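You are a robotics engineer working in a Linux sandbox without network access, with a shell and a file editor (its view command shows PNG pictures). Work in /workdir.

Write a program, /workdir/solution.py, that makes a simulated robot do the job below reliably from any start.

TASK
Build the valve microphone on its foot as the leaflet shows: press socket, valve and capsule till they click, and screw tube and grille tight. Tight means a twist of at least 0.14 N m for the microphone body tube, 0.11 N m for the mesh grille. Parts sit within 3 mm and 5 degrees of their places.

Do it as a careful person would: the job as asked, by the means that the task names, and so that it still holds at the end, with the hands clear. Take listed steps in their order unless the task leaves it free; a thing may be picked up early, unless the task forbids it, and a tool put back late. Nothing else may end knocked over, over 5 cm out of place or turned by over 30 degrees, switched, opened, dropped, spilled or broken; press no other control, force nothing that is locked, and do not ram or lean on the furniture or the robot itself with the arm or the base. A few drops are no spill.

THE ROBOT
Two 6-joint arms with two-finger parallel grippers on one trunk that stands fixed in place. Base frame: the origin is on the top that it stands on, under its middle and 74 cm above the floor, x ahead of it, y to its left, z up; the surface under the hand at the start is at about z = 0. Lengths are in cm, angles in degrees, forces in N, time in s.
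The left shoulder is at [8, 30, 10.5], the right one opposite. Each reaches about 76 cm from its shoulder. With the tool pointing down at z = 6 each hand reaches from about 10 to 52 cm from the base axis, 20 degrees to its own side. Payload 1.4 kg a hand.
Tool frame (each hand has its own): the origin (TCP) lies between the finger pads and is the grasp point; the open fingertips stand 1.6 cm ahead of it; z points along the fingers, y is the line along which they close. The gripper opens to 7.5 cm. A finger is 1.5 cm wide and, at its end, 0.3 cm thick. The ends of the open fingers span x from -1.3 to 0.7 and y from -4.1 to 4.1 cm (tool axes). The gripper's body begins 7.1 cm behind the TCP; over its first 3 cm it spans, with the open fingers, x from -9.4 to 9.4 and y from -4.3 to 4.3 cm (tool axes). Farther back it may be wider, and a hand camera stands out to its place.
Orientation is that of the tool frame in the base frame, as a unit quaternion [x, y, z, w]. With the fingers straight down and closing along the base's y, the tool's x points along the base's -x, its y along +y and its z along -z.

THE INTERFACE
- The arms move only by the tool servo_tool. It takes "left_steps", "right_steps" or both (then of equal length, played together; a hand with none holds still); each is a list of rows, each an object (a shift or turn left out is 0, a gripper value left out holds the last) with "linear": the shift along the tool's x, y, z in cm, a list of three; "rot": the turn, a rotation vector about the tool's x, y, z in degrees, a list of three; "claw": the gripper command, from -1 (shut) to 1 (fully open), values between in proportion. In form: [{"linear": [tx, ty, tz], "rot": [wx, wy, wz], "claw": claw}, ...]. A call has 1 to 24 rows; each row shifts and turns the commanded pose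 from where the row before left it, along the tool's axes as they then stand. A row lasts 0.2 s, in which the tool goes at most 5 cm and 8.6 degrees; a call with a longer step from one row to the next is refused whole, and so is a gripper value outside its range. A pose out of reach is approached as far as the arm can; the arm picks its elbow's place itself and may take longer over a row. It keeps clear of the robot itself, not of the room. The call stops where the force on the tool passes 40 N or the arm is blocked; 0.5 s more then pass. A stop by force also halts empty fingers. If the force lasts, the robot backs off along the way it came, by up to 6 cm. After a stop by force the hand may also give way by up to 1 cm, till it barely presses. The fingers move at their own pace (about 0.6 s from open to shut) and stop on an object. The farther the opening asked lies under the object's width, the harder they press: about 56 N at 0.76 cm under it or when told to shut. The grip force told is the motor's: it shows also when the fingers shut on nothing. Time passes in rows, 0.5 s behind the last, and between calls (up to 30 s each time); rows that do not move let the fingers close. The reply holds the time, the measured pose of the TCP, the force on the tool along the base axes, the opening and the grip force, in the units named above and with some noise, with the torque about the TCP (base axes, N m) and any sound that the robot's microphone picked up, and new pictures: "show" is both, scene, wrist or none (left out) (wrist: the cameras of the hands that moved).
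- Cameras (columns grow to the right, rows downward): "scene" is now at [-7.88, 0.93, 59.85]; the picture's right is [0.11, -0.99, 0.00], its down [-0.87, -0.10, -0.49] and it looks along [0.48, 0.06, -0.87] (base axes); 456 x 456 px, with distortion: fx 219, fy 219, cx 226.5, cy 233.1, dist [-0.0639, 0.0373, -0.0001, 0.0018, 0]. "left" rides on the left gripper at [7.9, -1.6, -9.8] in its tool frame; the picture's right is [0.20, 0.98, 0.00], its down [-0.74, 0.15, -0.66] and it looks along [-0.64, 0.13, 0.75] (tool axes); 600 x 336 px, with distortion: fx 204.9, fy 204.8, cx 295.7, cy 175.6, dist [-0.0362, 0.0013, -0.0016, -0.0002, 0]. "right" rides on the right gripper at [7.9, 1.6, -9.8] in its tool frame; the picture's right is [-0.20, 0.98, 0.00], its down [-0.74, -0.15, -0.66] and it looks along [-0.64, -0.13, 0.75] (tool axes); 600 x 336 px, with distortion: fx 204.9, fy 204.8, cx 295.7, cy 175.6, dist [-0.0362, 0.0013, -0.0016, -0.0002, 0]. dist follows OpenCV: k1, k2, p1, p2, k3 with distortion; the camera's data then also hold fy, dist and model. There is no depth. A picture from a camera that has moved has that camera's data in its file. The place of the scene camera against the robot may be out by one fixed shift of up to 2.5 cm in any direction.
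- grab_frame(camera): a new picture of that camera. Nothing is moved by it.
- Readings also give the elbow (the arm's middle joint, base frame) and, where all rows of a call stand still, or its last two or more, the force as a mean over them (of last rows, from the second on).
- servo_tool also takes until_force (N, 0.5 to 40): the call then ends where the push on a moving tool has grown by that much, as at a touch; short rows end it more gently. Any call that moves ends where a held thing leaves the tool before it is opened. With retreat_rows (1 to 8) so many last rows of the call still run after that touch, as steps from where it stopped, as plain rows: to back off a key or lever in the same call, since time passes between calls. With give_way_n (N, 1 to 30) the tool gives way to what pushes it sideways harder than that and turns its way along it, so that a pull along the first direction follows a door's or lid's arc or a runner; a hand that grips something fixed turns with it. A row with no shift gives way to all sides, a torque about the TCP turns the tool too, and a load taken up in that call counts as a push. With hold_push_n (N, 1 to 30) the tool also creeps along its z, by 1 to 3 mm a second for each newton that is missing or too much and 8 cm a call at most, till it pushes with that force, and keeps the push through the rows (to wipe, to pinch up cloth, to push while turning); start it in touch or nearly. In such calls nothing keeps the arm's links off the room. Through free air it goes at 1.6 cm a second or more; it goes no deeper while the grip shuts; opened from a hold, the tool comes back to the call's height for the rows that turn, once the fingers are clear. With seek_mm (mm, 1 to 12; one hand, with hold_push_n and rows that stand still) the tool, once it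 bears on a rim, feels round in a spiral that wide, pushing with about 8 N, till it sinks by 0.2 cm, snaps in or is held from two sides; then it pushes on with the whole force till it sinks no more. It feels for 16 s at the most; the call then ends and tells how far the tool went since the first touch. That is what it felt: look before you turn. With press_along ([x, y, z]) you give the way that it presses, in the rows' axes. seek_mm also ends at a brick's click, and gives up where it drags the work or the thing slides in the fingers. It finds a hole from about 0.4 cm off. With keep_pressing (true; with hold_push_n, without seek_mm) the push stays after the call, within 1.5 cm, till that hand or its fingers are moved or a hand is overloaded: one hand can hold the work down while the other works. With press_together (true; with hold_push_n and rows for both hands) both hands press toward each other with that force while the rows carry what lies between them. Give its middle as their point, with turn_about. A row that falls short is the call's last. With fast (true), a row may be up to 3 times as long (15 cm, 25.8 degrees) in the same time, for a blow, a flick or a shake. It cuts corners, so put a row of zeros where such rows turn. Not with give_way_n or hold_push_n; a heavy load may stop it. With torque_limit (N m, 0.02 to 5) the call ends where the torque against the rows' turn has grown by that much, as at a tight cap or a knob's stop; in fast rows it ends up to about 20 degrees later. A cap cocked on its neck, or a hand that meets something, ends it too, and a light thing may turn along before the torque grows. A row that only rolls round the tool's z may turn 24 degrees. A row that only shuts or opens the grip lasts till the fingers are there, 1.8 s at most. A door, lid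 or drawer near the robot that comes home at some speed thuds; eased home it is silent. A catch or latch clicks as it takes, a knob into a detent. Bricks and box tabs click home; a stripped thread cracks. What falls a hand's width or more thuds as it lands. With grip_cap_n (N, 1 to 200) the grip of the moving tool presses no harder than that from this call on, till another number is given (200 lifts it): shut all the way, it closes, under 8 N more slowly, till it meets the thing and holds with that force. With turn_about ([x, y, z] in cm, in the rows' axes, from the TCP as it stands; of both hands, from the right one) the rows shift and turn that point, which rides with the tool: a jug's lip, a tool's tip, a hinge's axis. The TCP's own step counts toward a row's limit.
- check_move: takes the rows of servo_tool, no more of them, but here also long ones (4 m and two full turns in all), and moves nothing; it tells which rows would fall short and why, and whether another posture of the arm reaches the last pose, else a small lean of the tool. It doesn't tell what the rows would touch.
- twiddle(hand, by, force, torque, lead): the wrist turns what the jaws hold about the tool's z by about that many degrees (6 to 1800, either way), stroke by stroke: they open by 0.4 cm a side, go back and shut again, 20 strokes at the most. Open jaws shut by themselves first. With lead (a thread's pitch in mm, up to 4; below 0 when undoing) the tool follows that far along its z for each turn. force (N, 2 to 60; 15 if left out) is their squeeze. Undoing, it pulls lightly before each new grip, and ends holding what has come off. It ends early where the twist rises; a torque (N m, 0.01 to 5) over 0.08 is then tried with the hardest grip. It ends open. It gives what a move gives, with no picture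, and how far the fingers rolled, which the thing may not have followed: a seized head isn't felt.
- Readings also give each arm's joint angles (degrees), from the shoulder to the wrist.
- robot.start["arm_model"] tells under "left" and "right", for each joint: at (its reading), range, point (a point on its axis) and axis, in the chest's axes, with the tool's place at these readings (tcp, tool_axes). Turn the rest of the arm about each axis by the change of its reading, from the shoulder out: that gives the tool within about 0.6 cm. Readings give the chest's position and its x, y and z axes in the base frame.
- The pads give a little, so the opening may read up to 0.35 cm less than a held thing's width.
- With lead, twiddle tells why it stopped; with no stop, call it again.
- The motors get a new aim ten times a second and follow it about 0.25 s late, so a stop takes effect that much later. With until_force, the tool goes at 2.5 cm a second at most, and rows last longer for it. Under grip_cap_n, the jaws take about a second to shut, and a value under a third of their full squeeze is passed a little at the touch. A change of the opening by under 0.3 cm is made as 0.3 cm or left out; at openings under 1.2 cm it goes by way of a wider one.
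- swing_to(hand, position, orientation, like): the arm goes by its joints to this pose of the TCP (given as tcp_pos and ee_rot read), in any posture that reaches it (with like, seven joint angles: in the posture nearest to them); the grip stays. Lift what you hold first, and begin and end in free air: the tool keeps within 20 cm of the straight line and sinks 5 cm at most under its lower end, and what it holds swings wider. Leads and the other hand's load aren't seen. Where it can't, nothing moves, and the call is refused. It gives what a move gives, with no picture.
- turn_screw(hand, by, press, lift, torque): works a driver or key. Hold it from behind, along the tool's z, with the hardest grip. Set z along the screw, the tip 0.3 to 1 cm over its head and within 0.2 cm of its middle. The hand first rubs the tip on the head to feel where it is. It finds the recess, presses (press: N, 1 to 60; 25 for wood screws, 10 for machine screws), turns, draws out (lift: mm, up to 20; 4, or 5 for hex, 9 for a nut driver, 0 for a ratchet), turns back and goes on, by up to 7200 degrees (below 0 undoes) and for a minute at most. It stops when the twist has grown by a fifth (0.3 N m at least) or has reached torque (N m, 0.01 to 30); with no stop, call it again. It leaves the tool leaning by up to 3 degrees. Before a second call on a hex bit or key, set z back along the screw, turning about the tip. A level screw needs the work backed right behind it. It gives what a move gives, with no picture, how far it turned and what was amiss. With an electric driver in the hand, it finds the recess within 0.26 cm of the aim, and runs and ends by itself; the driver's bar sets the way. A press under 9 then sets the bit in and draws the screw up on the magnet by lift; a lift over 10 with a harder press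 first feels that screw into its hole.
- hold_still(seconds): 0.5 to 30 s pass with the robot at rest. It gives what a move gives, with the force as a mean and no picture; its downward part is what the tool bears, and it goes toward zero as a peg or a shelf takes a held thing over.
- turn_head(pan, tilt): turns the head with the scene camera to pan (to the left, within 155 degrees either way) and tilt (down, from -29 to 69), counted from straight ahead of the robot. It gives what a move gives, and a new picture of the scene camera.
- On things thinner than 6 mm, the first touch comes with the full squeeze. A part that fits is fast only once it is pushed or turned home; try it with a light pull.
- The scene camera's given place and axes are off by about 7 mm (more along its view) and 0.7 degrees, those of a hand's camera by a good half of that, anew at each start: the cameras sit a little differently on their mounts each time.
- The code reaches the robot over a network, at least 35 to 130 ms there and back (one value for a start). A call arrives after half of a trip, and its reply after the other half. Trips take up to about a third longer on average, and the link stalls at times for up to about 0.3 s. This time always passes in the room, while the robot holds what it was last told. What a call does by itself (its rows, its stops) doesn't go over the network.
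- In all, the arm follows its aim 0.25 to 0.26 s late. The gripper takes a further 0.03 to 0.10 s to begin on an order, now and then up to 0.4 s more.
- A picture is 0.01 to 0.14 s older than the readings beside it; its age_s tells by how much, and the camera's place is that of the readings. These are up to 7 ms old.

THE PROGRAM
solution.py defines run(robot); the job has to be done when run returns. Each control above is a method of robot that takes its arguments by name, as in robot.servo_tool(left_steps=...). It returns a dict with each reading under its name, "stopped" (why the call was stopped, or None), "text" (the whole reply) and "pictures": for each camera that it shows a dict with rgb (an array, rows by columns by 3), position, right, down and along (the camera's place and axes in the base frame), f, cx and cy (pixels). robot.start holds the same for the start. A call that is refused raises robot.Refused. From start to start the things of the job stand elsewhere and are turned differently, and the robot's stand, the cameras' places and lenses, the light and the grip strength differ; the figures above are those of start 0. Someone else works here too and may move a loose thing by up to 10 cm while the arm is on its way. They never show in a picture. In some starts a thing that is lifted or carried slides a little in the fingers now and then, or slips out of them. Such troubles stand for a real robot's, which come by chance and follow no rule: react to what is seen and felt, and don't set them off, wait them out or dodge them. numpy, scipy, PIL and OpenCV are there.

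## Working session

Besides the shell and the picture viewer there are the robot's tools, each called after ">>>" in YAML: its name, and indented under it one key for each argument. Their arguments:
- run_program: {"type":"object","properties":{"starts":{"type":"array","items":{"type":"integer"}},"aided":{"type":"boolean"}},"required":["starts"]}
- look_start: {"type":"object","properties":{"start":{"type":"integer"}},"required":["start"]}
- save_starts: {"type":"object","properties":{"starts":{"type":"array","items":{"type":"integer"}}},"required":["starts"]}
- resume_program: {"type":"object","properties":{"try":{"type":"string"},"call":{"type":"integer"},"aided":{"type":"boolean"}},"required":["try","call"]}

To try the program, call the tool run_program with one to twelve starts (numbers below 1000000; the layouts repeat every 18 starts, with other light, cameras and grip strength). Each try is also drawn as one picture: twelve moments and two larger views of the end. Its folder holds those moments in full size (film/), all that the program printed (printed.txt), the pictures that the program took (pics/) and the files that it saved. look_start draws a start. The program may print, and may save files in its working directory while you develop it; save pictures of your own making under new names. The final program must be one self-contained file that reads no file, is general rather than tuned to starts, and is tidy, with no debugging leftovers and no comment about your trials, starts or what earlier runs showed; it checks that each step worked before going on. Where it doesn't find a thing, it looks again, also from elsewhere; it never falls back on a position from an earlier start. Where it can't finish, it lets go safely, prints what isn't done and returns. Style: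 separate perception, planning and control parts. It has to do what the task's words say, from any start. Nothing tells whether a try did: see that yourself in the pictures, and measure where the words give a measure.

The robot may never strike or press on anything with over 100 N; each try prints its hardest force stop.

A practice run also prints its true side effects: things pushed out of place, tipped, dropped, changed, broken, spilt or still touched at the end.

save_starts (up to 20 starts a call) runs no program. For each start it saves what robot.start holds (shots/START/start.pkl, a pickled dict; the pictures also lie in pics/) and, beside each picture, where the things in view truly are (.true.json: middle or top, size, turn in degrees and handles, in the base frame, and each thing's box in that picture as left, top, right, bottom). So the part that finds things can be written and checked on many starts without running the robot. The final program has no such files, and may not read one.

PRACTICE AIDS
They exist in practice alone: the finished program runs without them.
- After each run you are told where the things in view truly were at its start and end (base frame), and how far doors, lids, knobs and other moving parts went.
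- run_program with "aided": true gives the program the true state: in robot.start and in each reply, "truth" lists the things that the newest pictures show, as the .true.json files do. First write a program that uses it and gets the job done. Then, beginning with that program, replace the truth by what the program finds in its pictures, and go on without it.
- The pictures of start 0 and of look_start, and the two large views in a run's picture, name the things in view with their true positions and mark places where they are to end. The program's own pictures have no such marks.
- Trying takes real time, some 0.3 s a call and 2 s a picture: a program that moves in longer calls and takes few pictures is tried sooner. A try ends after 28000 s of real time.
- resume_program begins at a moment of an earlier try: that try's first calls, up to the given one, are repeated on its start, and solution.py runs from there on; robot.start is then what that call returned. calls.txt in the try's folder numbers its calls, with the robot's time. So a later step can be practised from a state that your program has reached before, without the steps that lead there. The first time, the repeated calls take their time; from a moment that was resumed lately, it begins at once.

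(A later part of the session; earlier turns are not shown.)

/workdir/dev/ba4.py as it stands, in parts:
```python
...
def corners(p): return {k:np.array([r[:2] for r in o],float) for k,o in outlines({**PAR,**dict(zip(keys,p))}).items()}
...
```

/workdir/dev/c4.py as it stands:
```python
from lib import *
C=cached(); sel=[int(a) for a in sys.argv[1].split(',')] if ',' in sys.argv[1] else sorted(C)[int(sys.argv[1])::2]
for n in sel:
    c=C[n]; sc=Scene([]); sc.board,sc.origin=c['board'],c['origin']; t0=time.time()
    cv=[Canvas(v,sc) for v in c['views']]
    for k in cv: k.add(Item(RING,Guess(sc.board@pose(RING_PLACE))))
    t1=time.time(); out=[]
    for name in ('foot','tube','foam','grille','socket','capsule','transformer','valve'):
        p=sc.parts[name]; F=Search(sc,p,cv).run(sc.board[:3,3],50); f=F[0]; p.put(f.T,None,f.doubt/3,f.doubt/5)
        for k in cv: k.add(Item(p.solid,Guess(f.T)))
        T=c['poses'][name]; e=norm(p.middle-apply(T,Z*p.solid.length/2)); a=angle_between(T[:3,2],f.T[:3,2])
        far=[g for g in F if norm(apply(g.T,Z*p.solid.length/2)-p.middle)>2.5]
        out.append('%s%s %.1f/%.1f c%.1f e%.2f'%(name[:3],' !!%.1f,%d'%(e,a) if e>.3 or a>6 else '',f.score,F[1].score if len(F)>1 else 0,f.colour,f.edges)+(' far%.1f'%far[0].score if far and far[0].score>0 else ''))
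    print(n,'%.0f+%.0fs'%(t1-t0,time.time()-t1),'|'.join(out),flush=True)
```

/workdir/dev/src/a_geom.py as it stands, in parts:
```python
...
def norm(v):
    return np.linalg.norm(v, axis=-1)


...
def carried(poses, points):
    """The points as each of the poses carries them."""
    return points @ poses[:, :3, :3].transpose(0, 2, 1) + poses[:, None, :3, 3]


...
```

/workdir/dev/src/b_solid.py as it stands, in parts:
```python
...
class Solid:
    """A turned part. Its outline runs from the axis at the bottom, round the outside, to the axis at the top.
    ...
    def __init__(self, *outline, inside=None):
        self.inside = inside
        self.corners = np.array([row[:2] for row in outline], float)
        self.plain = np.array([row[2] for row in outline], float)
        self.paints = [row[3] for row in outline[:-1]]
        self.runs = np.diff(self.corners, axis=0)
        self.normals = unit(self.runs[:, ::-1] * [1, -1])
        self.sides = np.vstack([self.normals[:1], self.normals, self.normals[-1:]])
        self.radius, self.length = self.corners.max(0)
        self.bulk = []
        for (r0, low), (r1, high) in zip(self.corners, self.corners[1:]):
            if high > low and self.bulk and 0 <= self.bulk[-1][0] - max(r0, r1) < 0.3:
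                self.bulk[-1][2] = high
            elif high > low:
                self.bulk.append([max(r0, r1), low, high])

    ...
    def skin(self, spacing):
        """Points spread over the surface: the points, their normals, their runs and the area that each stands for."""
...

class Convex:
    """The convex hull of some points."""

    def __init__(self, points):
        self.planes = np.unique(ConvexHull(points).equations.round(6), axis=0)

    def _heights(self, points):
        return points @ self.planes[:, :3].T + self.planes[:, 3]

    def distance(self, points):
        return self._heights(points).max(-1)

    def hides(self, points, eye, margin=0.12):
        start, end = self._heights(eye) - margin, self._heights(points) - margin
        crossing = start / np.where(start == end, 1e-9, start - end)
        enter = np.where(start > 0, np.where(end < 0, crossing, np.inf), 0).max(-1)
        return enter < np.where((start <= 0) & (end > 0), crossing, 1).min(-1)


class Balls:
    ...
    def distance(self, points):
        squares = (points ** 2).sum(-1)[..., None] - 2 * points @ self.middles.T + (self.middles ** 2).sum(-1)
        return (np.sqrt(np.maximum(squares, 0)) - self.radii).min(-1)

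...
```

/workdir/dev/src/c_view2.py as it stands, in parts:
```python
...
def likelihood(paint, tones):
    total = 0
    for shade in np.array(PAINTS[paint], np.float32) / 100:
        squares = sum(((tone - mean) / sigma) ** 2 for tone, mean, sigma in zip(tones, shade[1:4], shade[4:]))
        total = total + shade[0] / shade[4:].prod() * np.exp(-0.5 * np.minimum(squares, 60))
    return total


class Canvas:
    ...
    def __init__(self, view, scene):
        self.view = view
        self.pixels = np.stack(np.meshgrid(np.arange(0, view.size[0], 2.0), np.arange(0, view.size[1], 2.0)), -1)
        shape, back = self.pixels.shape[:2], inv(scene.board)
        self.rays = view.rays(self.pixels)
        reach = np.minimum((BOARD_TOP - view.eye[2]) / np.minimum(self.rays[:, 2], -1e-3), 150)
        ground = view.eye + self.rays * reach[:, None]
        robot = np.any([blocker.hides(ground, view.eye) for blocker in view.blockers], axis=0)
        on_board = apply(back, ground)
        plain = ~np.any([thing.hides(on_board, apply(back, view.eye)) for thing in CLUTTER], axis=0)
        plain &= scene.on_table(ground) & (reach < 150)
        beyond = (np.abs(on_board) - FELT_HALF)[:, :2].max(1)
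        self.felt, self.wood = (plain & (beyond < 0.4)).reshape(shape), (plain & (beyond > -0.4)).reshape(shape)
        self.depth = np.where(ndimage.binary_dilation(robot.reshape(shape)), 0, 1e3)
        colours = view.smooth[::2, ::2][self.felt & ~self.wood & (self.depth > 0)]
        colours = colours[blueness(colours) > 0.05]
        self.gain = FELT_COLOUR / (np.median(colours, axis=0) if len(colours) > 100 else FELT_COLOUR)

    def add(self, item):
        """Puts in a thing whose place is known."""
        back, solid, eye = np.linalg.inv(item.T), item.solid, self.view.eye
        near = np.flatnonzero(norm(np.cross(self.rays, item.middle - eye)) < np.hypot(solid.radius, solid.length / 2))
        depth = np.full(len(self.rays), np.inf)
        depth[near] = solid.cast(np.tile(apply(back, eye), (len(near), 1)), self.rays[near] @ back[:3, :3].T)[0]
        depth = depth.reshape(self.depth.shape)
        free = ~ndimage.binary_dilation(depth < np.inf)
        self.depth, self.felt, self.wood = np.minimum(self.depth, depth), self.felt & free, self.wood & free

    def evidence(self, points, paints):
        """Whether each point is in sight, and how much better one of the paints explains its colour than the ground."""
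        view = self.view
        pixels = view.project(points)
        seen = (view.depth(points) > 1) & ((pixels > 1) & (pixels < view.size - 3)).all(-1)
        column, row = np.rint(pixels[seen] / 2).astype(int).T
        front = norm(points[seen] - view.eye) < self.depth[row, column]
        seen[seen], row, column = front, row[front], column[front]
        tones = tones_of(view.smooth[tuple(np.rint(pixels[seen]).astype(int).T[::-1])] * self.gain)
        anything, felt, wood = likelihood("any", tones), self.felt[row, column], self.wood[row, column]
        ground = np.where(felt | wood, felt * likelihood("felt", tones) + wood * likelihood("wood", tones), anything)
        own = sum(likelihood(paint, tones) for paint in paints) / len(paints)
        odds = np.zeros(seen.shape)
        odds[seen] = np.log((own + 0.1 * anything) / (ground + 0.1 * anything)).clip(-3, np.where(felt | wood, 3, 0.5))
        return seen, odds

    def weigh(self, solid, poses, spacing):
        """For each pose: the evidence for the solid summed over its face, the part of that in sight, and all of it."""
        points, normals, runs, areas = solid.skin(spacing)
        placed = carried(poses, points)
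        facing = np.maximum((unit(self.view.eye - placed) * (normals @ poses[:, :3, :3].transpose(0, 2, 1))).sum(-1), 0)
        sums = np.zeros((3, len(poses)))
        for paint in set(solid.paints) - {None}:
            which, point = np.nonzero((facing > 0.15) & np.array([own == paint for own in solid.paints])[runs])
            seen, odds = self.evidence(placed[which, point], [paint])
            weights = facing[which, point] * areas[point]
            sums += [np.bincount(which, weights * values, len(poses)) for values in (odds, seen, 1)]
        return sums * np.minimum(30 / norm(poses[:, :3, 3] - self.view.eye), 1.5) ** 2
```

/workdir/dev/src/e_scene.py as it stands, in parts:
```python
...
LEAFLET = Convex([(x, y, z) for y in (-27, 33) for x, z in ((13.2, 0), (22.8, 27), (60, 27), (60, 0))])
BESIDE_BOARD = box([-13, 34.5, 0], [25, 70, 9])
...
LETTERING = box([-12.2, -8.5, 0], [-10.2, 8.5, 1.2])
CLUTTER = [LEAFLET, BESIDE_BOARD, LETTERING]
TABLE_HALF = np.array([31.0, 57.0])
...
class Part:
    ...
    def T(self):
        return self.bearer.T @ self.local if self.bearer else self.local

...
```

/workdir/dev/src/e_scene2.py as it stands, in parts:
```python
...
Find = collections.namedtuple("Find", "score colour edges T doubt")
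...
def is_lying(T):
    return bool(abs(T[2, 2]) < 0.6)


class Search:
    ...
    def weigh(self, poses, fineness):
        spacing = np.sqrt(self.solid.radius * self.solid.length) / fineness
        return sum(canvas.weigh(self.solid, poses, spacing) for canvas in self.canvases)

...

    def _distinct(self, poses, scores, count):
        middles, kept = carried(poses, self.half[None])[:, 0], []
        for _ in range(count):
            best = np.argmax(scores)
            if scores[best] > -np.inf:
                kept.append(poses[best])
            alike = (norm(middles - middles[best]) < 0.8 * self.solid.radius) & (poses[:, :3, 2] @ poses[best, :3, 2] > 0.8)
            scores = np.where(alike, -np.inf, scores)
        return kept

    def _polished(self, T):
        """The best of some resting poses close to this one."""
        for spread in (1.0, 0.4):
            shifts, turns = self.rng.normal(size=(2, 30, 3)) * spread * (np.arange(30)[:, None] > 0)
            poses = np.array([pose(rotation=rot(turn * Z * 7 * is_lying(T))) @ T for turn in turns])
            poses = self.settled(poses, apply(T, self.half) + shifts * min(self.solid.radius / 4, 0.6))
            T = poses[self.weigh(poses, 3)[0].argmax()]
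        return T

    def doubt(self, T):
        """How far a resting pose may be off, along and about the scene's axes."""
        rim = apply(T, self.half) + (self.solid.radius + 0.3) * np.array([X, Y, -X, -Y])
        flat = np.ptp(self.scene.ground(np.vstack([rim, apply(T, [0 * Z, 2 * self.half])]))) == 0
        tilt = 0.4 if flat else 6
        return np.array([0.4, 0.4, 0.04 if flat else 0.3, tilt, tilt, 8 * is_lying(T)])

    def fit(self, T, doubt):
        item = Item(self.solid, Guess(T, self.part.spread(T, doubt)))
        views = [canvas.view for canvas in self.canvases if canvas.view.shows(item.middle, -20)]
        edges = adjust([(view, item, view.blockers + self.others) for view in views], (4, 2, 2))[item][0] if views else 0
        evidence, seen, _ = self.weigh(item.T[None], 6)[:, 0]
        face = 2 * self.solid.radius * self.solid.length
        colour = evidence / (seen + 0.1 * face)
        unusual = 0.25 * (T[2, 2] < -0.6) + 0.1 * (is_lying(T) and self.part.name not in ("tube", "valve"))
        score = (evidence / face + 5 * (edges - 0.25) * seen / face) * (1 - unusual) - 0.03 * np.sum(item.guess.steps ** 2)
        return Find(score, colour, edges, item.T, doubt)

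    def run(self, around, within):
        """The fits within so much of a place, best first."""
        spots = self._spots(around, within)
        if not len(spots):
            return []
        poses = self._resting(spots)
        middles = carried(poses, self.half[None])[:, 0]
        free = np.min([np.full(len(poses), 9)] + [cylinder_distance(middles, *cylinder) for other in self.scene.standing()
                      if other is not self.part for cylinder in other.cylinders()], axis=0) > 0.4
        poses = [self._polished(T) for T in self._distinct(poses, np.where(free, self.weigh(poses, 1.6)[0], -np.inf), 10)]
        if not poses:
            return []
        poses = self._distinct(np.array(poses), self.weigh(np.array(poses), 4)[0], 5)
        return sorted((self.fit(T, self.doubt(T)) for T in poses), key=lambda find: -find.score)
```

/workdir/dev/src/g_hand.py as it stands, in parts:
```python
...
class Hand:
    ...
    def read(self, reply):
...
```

View /tmp/a.png

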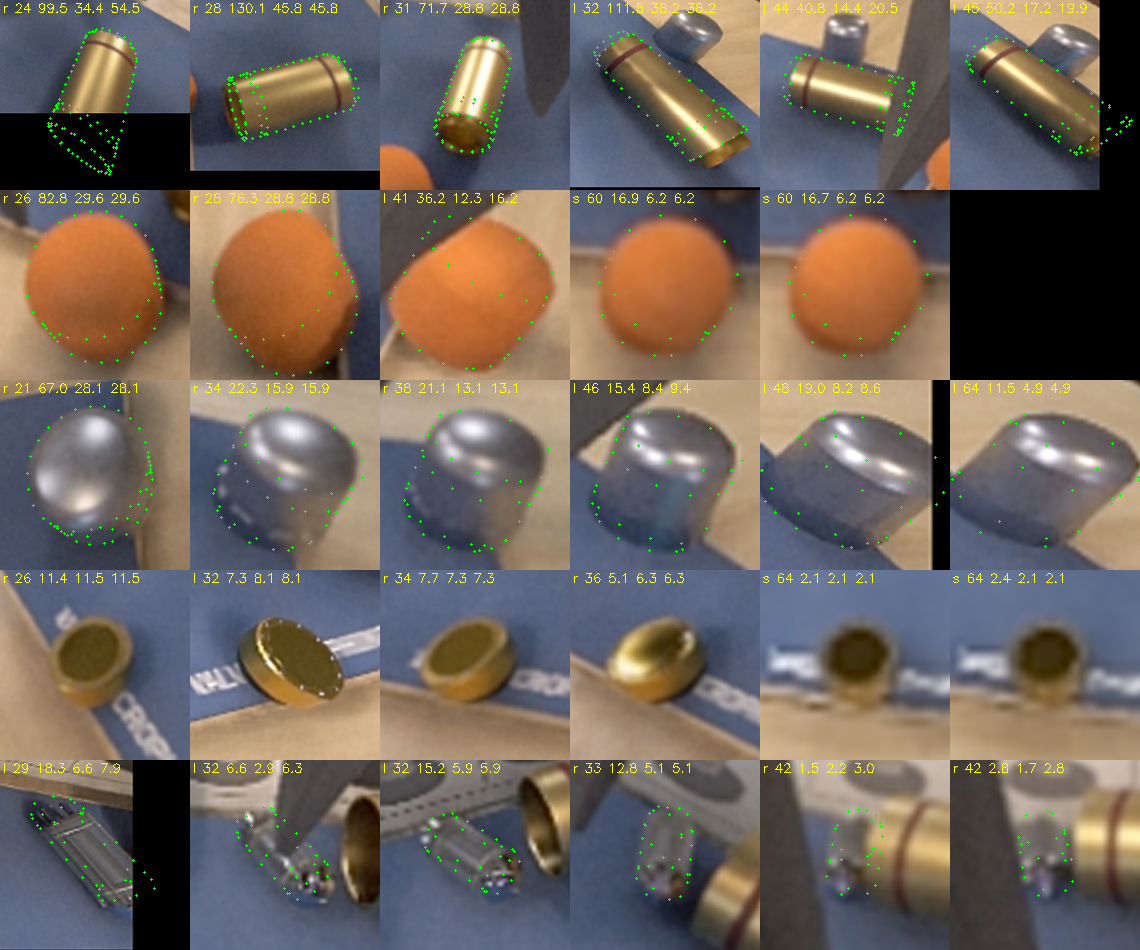

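```bash
cd /workdir/dev; export OMP_NUM_THREADS=1; python - <<'E'
s=open('src/b_solid.py').read()
s=s.replace('''        self.bulk = []
        for''','''        self.bulk = []
        for''')
s=s.replace('''class Convex:''','''    def closed(self):
        """The painted outside alone, its open ends covered."""
        rows = [(*corner, 0, paint) for corner, paint in zip(self.corners, self.paints) if paint]
        last = self.corners[self.paints.index(rows[0][3]) + len(rows)]
        rows = [(0, rows[0][1], 0, rows[0][3])] * bool(rows[0][0]) + rows + [(*last, 0, rows[-1][3])] * bool(last[0])
        return Solid(*rows, (0, last[1], 0, None))


class Convex:''').replace('areas\n\n\n    def closed','areas\n\n    def closed')
open('src/b_solid.py','w').write(s)
s=open('src/c_view2.py').read()
s=s.replace('''        self.felt, self.wood = (plain & (beyond < 0.4)).reshape(shape), (plain & (beyond > -0.4)).reshape(shape)
''','''        grounds = {"felt": beyond < 0.4, "wood": beyond > -0.4, "steel": LETTERING.distance(on_board) < 0}
        self.grounds = {paint: (where & plain).reshape(shape) for paint, where in grounds.items()}
''').replace('[self.felt & ~self.wood & (self.depth > 0)]','[self.grounds["felt"] & (self.depth > 0)]')
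s=s.replace('''        self.depth, self.felt, self.wood = np.minimum(self.depth, depth), self.felt & free, self.wood & free
''','''        self.depth = np.minimum(self.depth, depth)
        self.grounds = {paint: where & free for paint, where in self.grounds.items()}
''')
s=s.replace('''        anything, felt, wood = likelihood("any", tones), self.felt[row, column], self.wood[row, column]
        ground = np.where(felt | wood, felt * likelihood("felt", tones) + wood * likelihood("wood", tones), anything)
        own = sum(likelihood(paint, tones) for paint in paints) / len(paints)
        odds = np.zeros(seen.shape)
        odds[seen] = np.log((own + 0.1 * anything) / (ground + 0.1 * anything)).clip(-3, np.where(felt | wood, 3, 0.5))
''','''        own = sum(likelihood(paint, tones) for paint in paints) / len(paints)
        anything, ground, known = likelihood("any", tones), np.zeros(len(row)), np.zeros(len(row), bool)
        for paint, where in self.grounds.items():
            here = where[row, column]
            ground[here] += likelihood(paint, tones[:, here])
            known |= here
        odds = np.zeros(seen.shape)
        odds[seen] = np.log((own + 0.04 * anything) / (ground + np.where(known, 0.2, 1) * anything))
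        odds[seen] = odds[seen].clip(-3, np.where(known, 3, 1))
''').replace('''        points, normals, runs, areas = solid.skin(spacing)
''','''        solid = solid.closed()
        points, normals, runs, areas = solid.skin(spacing)
''').replace('for paint in set(solid.paints) - {None}:','for paint in dict.fromkeys(solid.paints):')
open('src/c_view2.py','w').write(s)
s=open('src/e_scene.py').read().replace('CLUTTER = [LEAFLET, BESIDE_BOARD, LETTERING]','CLUTTER = [LEAFLET, BESIDE_BOARD]'); open('src/e_scene.py','w').write(s)
s=open('src/e_scene2.py').read()
a=s.index('    def _distinct'); b=s.index('    def _polished')
s=s[:a]+'''    def _candidates(self, poses, scores):
        """At each of the best few places, the best pose that stands, that is upside down, and that lies either way."""
        middles, axes, kept = carried(poses, self.half[None])[:, 0], poses[:, :3, 2], []
        least = 0.4 * max(scores.max(), 0)
        for _ in range(3):
            if scores.max() > least:
                here = norm(middles - middles[scores.argmax()]) < max(self.solid.radius, self.half[2]) + 0.5
                lying = here & (np.abs(axes[:, 2]) < 0.6)
                way = axes @ axes[np.where(lying, scores, -np.inf).argmax()]
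                for kind in (here & (axes[:, 2] > 0.6), here & (axes[:, 2] < -0.6), lying & (way > 0.7),
                             lying & (way < -0.7), lying & (np.abs(way) < 0.7)):
                    if (scores[kind] > least).any():
                        kept.append(poses[kind][scores[kind].argmax()])
                scores = np.where(here, -np.inf, scores)
        return kept

'''+s[b:]
a=s.index('        unusual ='); b=s.index('    def run')
s=s[:a]+'''        unusual = 0.5 * (T[2, 2] < -0.6) + 0.2 * (is_lying(T) and self.part.name not in ("tube", "valve"))
        score = (colour + 10 * (edges - 0.25) - unusual) * np.sqrt(seen / face) - 0.02 * np.sum(item.guess.steps ** 2)
        return Find(score, colour, edges, item.T, doubt)

'''+s[b:]
a=s.index('        poses = [self._polished(T) for T in self._distinct')
s=s[:a]+'''        poses = [self._polished(T) for T in self._candidates(poses, np.where(free, self.weigh(poses, 1.8)[0], -np.inf))]
        return sorted((self.fit(T, self.doubt(T)) for T in poses), key=lambda find: -find.score)
'''
open('src/e_scene2.py','w').write(s)
E
sed -i 's/; f=F\[0\];/\n        if not F: out.append(name+" NONE"); continue\n        f=F[0];/' c4.py
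(python c4.py 0 > /tmp/o0 & python c4.py 1 > /tmp/o1; wait); cat /tmp/o0 /tmp/o1
```

```text
0 1+6s foo 16.3/0.0 c2.3 e0.56|tub 11.0/9.4 c2.6 e0.52|foa 10.8/5.0 c2.5 e0.66|gri 6.6/3.9 c1.8 e0.48|soc 17.9/12.0 c2.9 e0.55|cap 9.3/2.8 c2.0 e0.48|tra 11.6/11.4 c2.3 e0.53|val 8.2/7.1 c2.7 e0.40
3 1+6s foo 15.5/0.0 c2.3 e0.56|tub 14.7/6.0 c2.6 e0.62|foa 17.1/7.3 c2.6 e0.79|gri 11.1/6.6 c2.0 e0.57|soc 11.5/9.2 c2.8 e0.59 far3.0|cap 14.5/6.7 c2.5 e0.69|tra 11.1/10.4 c2.2 e0.55|val !!0.1,179 7.1/7.0 c2.3 e0.37
5 1+5s foo 15.6/0.0 c2.5 e0.60|tub 8.9/4.6 c1.9 e0.54 far0.3|foa 12.1/4.2 c2.7 e0.65|gri 8.0/4.1 c2.2 e0.43|soc 13.8/10.9 c2.9 e0.57|cap 11.6/5.3 c2.4 e0.55|tra 10.1/9.6 c2.6 e0.53|val 5.4/2.3 c2.2 e0.45
11 1+6s foo 16.0/0.0 c2.3 e0.61|tub 14.2/6.7 c2.5 e0.60|foa 8.0/6.6 c2.5 e0.75|gri 9.6/3.0 c1.9 e0.53|soc 14.7/9.3 c2.9 e0.57 far2.1|cap 10.1/4.0 c1.8 e0.55 far1.7|tra 10.8/10.4 c2.5 e0.52|val !!0.1,179 6.2/5.6 c2.3 e0.42
20 1+6s foo 18.1/0.0 c2.5 e0.58|tub !!0.6,179 7.6/7.0 c2.0 e0.44 far1.5|foa 13.6/8.6 c2.8 e0.73|gri 8.5/6.7 c2.1 e0.51|soc 11.9/8.5 c2.7 e0.54 far1.7|cap 15.2/6.4 c2.7 e0.63|tra 10.8/9.5 c2.5 e0.51|val !!0.1,179 4.9/4.4 c2.1 e0.41
25 1+6s foo 15.9/0.0 c2.5 e0.59|tub 12.4/6.4 c2.3 e0.55|foa 11.2/4.1 c2.8 e0.67|gri 6.5/2.0 c1.7 e0.46|soc 13.0/7.4 c2.8 e0.56 far5.2|cap 11.3/3.4 c2.7 e0.50|tra 10.2/8.9 c2.6 e0.50|val 7.8/6.9 c2.6 e0.40
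28 1+6s foo 16.7/0.0 c2.4 e0.57|tub 6.2/4.1 c1.8 e0.48 far0.2|foa 15.7/12.6 c2.6 e0.74|gri 8.2/4.0 c2.1 e0.45 far0.2|soc 10.2/8.8 c2.8 e0.48|cap 14.7/6.8 c2.7 e0.58|tra 8.0/7.1 c2.1 e0.50|val 5.3/4.0 c2.5 e0.38
31 1+6s foo 17.2/0.0 c2.3 e0.58|tub 11.5/6.1 c2.4 e0.55|foa !!1.2,178 11.5/9.1 c2.8 e0.65|gri 7.5/3.7 c2.0 e0.47 far0.1|soc 18.3/10.7 c2.9 e0.56|cap 13.0/4.5 c2.7 e0.57|tra 11.0/10.1 c2.4 e0.52|val 6.8/6.4 c2.6 e0.43
33 1+6s foo 17.7/0.0 c2.4 e0.59|tub 10.2/6.3 c2.5 e0.51|foa 12.9/12.4 c2.6 e0.74|gri 7.3/3.9 c2.4 e0.47|soc 14.7/9.9 c2.8 e0.55 far4.7|cap 9.4/3.6 c2.4 e0.51 far0.4|tra 11.3/9.9 c2.4 e0.49|val 6.1/4.7 c2.8 e0.36
1 1+7s foo 17.2/0.0 c2.2 e0.56|tub 10.5/6.1 c2.3 e0.49 far1.0|foa 14.5/5.4 c2.5 e0.79|gri !!0.3,13 5.9/5.4 c1.9 e0.36 far2.5|soc 19.6/13.1 c2.9 e0.57 far5.7|cap 12.5/6.4 c2.5 e0.55 far0.7|tra 10.3/9.6 c2.3 e0.53|val !!0.2,178 6.1/4.9 c2.2 e0.36
4 1+5s foo 12.4/0.0 c2.3 e0.56|tub 12.3/6.0 c2.6 e0.50|foa 11.2/4.0 c2.6 e0.72|gri 7.8/4.3 c2.1 e0.48|soc 13.2/8.7 c2.9 e0.52|cap 7.7/3.7 c2.6 e0.51|tra 10.7/10.0 c2.6 e0.51|val 7.9/6.5 c2.7 e0.44
9 1+7s foo 14.8/0.0 c2.2 e0.62|tub 11.5/5.9 c2.6 e0.53|foa 12.1/10.0 c2.8 e0.70|gri 8.0/3.0 c1.8 e0.48 far0.4|soc 12.6/10.0 c2.7 e0.47 far0.0|cap 15.0/6.8 c2.6 e0.60|tra 7.2/6.5 c2.3 e0.53|val !!24.4,86 0.5/0.2 c0.8 e0.20 far0.1
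17 1+5s foo 14.3/0.0 c2.4 e0.57|tub 11.6/8.1 c2.7 e0.55|foa 11.8/6.4 c2.6 e0.74|gri 7.6/2.4 c2.1 e0.41|soc 14.0/10.5 c2.9 e0.58|cap 13.9/5.9 c2.7 e0.57 far1.1|tra 8.9/8.5 c2.6 e0.47|val 4.6/4.3 c2.4 e0.35
24 1+6s foo 14.9/0.0 c2.3 e0.59|tub 12.7/8.7 c2.8 e0.54|foa 11.8/5.1 c2.7 e0.68|gri 7.0/2.7 c1.9 e0.42 far0.3|soc 15.2/9.4 c2.9 e0.56|cap 14.6/5.4 c2.6 e0.61|tra 8.5/7.7 c2.3 e0.46|val 4.1/3.0 c2.1 e0.32
26 1+6s foo 17.6/0.0 c2.4 e0.63|tub 12.2/7.0 c2.7 e0.56|foa 14.6/5.3 c2.5 e0.73|gri 9.0/4.4 c2.1 e0.51|soc 13.4/7.8 c2.6 e0.59 far4.3|cap 14.5/6.4 c2.6 e0.64|tra 11.1/10.4 c2.4 e0.52|val 8.1/7.1 c2.4 e0.45
30 1+6s foo 17.3/0.0 c2.2 e0.67|tub 12.2/7.0 c2.5 e0.57|foa 16.3/5.7 c2.5 e0.81|gri !!26.8,90 0.3/0.2 c0.6 e0.23 far0.2|soc 15.2/8.1 c2.8 e0.62 far3.6|cap 15.7/7.0 c2.6 e0.60|tra 10.5/10.1 c2.4 e0.58|val 7.5/7.1 c2.4 e0.42
32 1+6s foo 15.3/0.0 c2.6 e0.54|tub 10.0/4.2 c2.3 e0.49|foa 8.6/4.3 c2.6 e0.69|gri 6.3/4.1 c1.7 e0.45|soc 16.2/12.4 c2.9 e0.51|cap 11.1/5.3 c2.5 e0.53 far0.5|tra 10.5/9.9 c2.6 e0.45|val !!0.3,0 4.2/4.2 c2.4 e0.33
34 1+5s foo 16.0/0.0 c2.2 e0.57|tub 11.6/7.5 c2.8 e0.53|foa 15.1/11.2 c2.5 e0.74|gri 5.6/4.3 c1.7 e0.46|soc 11.7/9.5 c2.9 e0.52 far3.4|cap 12.1/4.8 c2.4 e0.53|tra 7.8/7.1 c2.3 e0.51|val 5.1/5.0 c2.3 e0.31
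```

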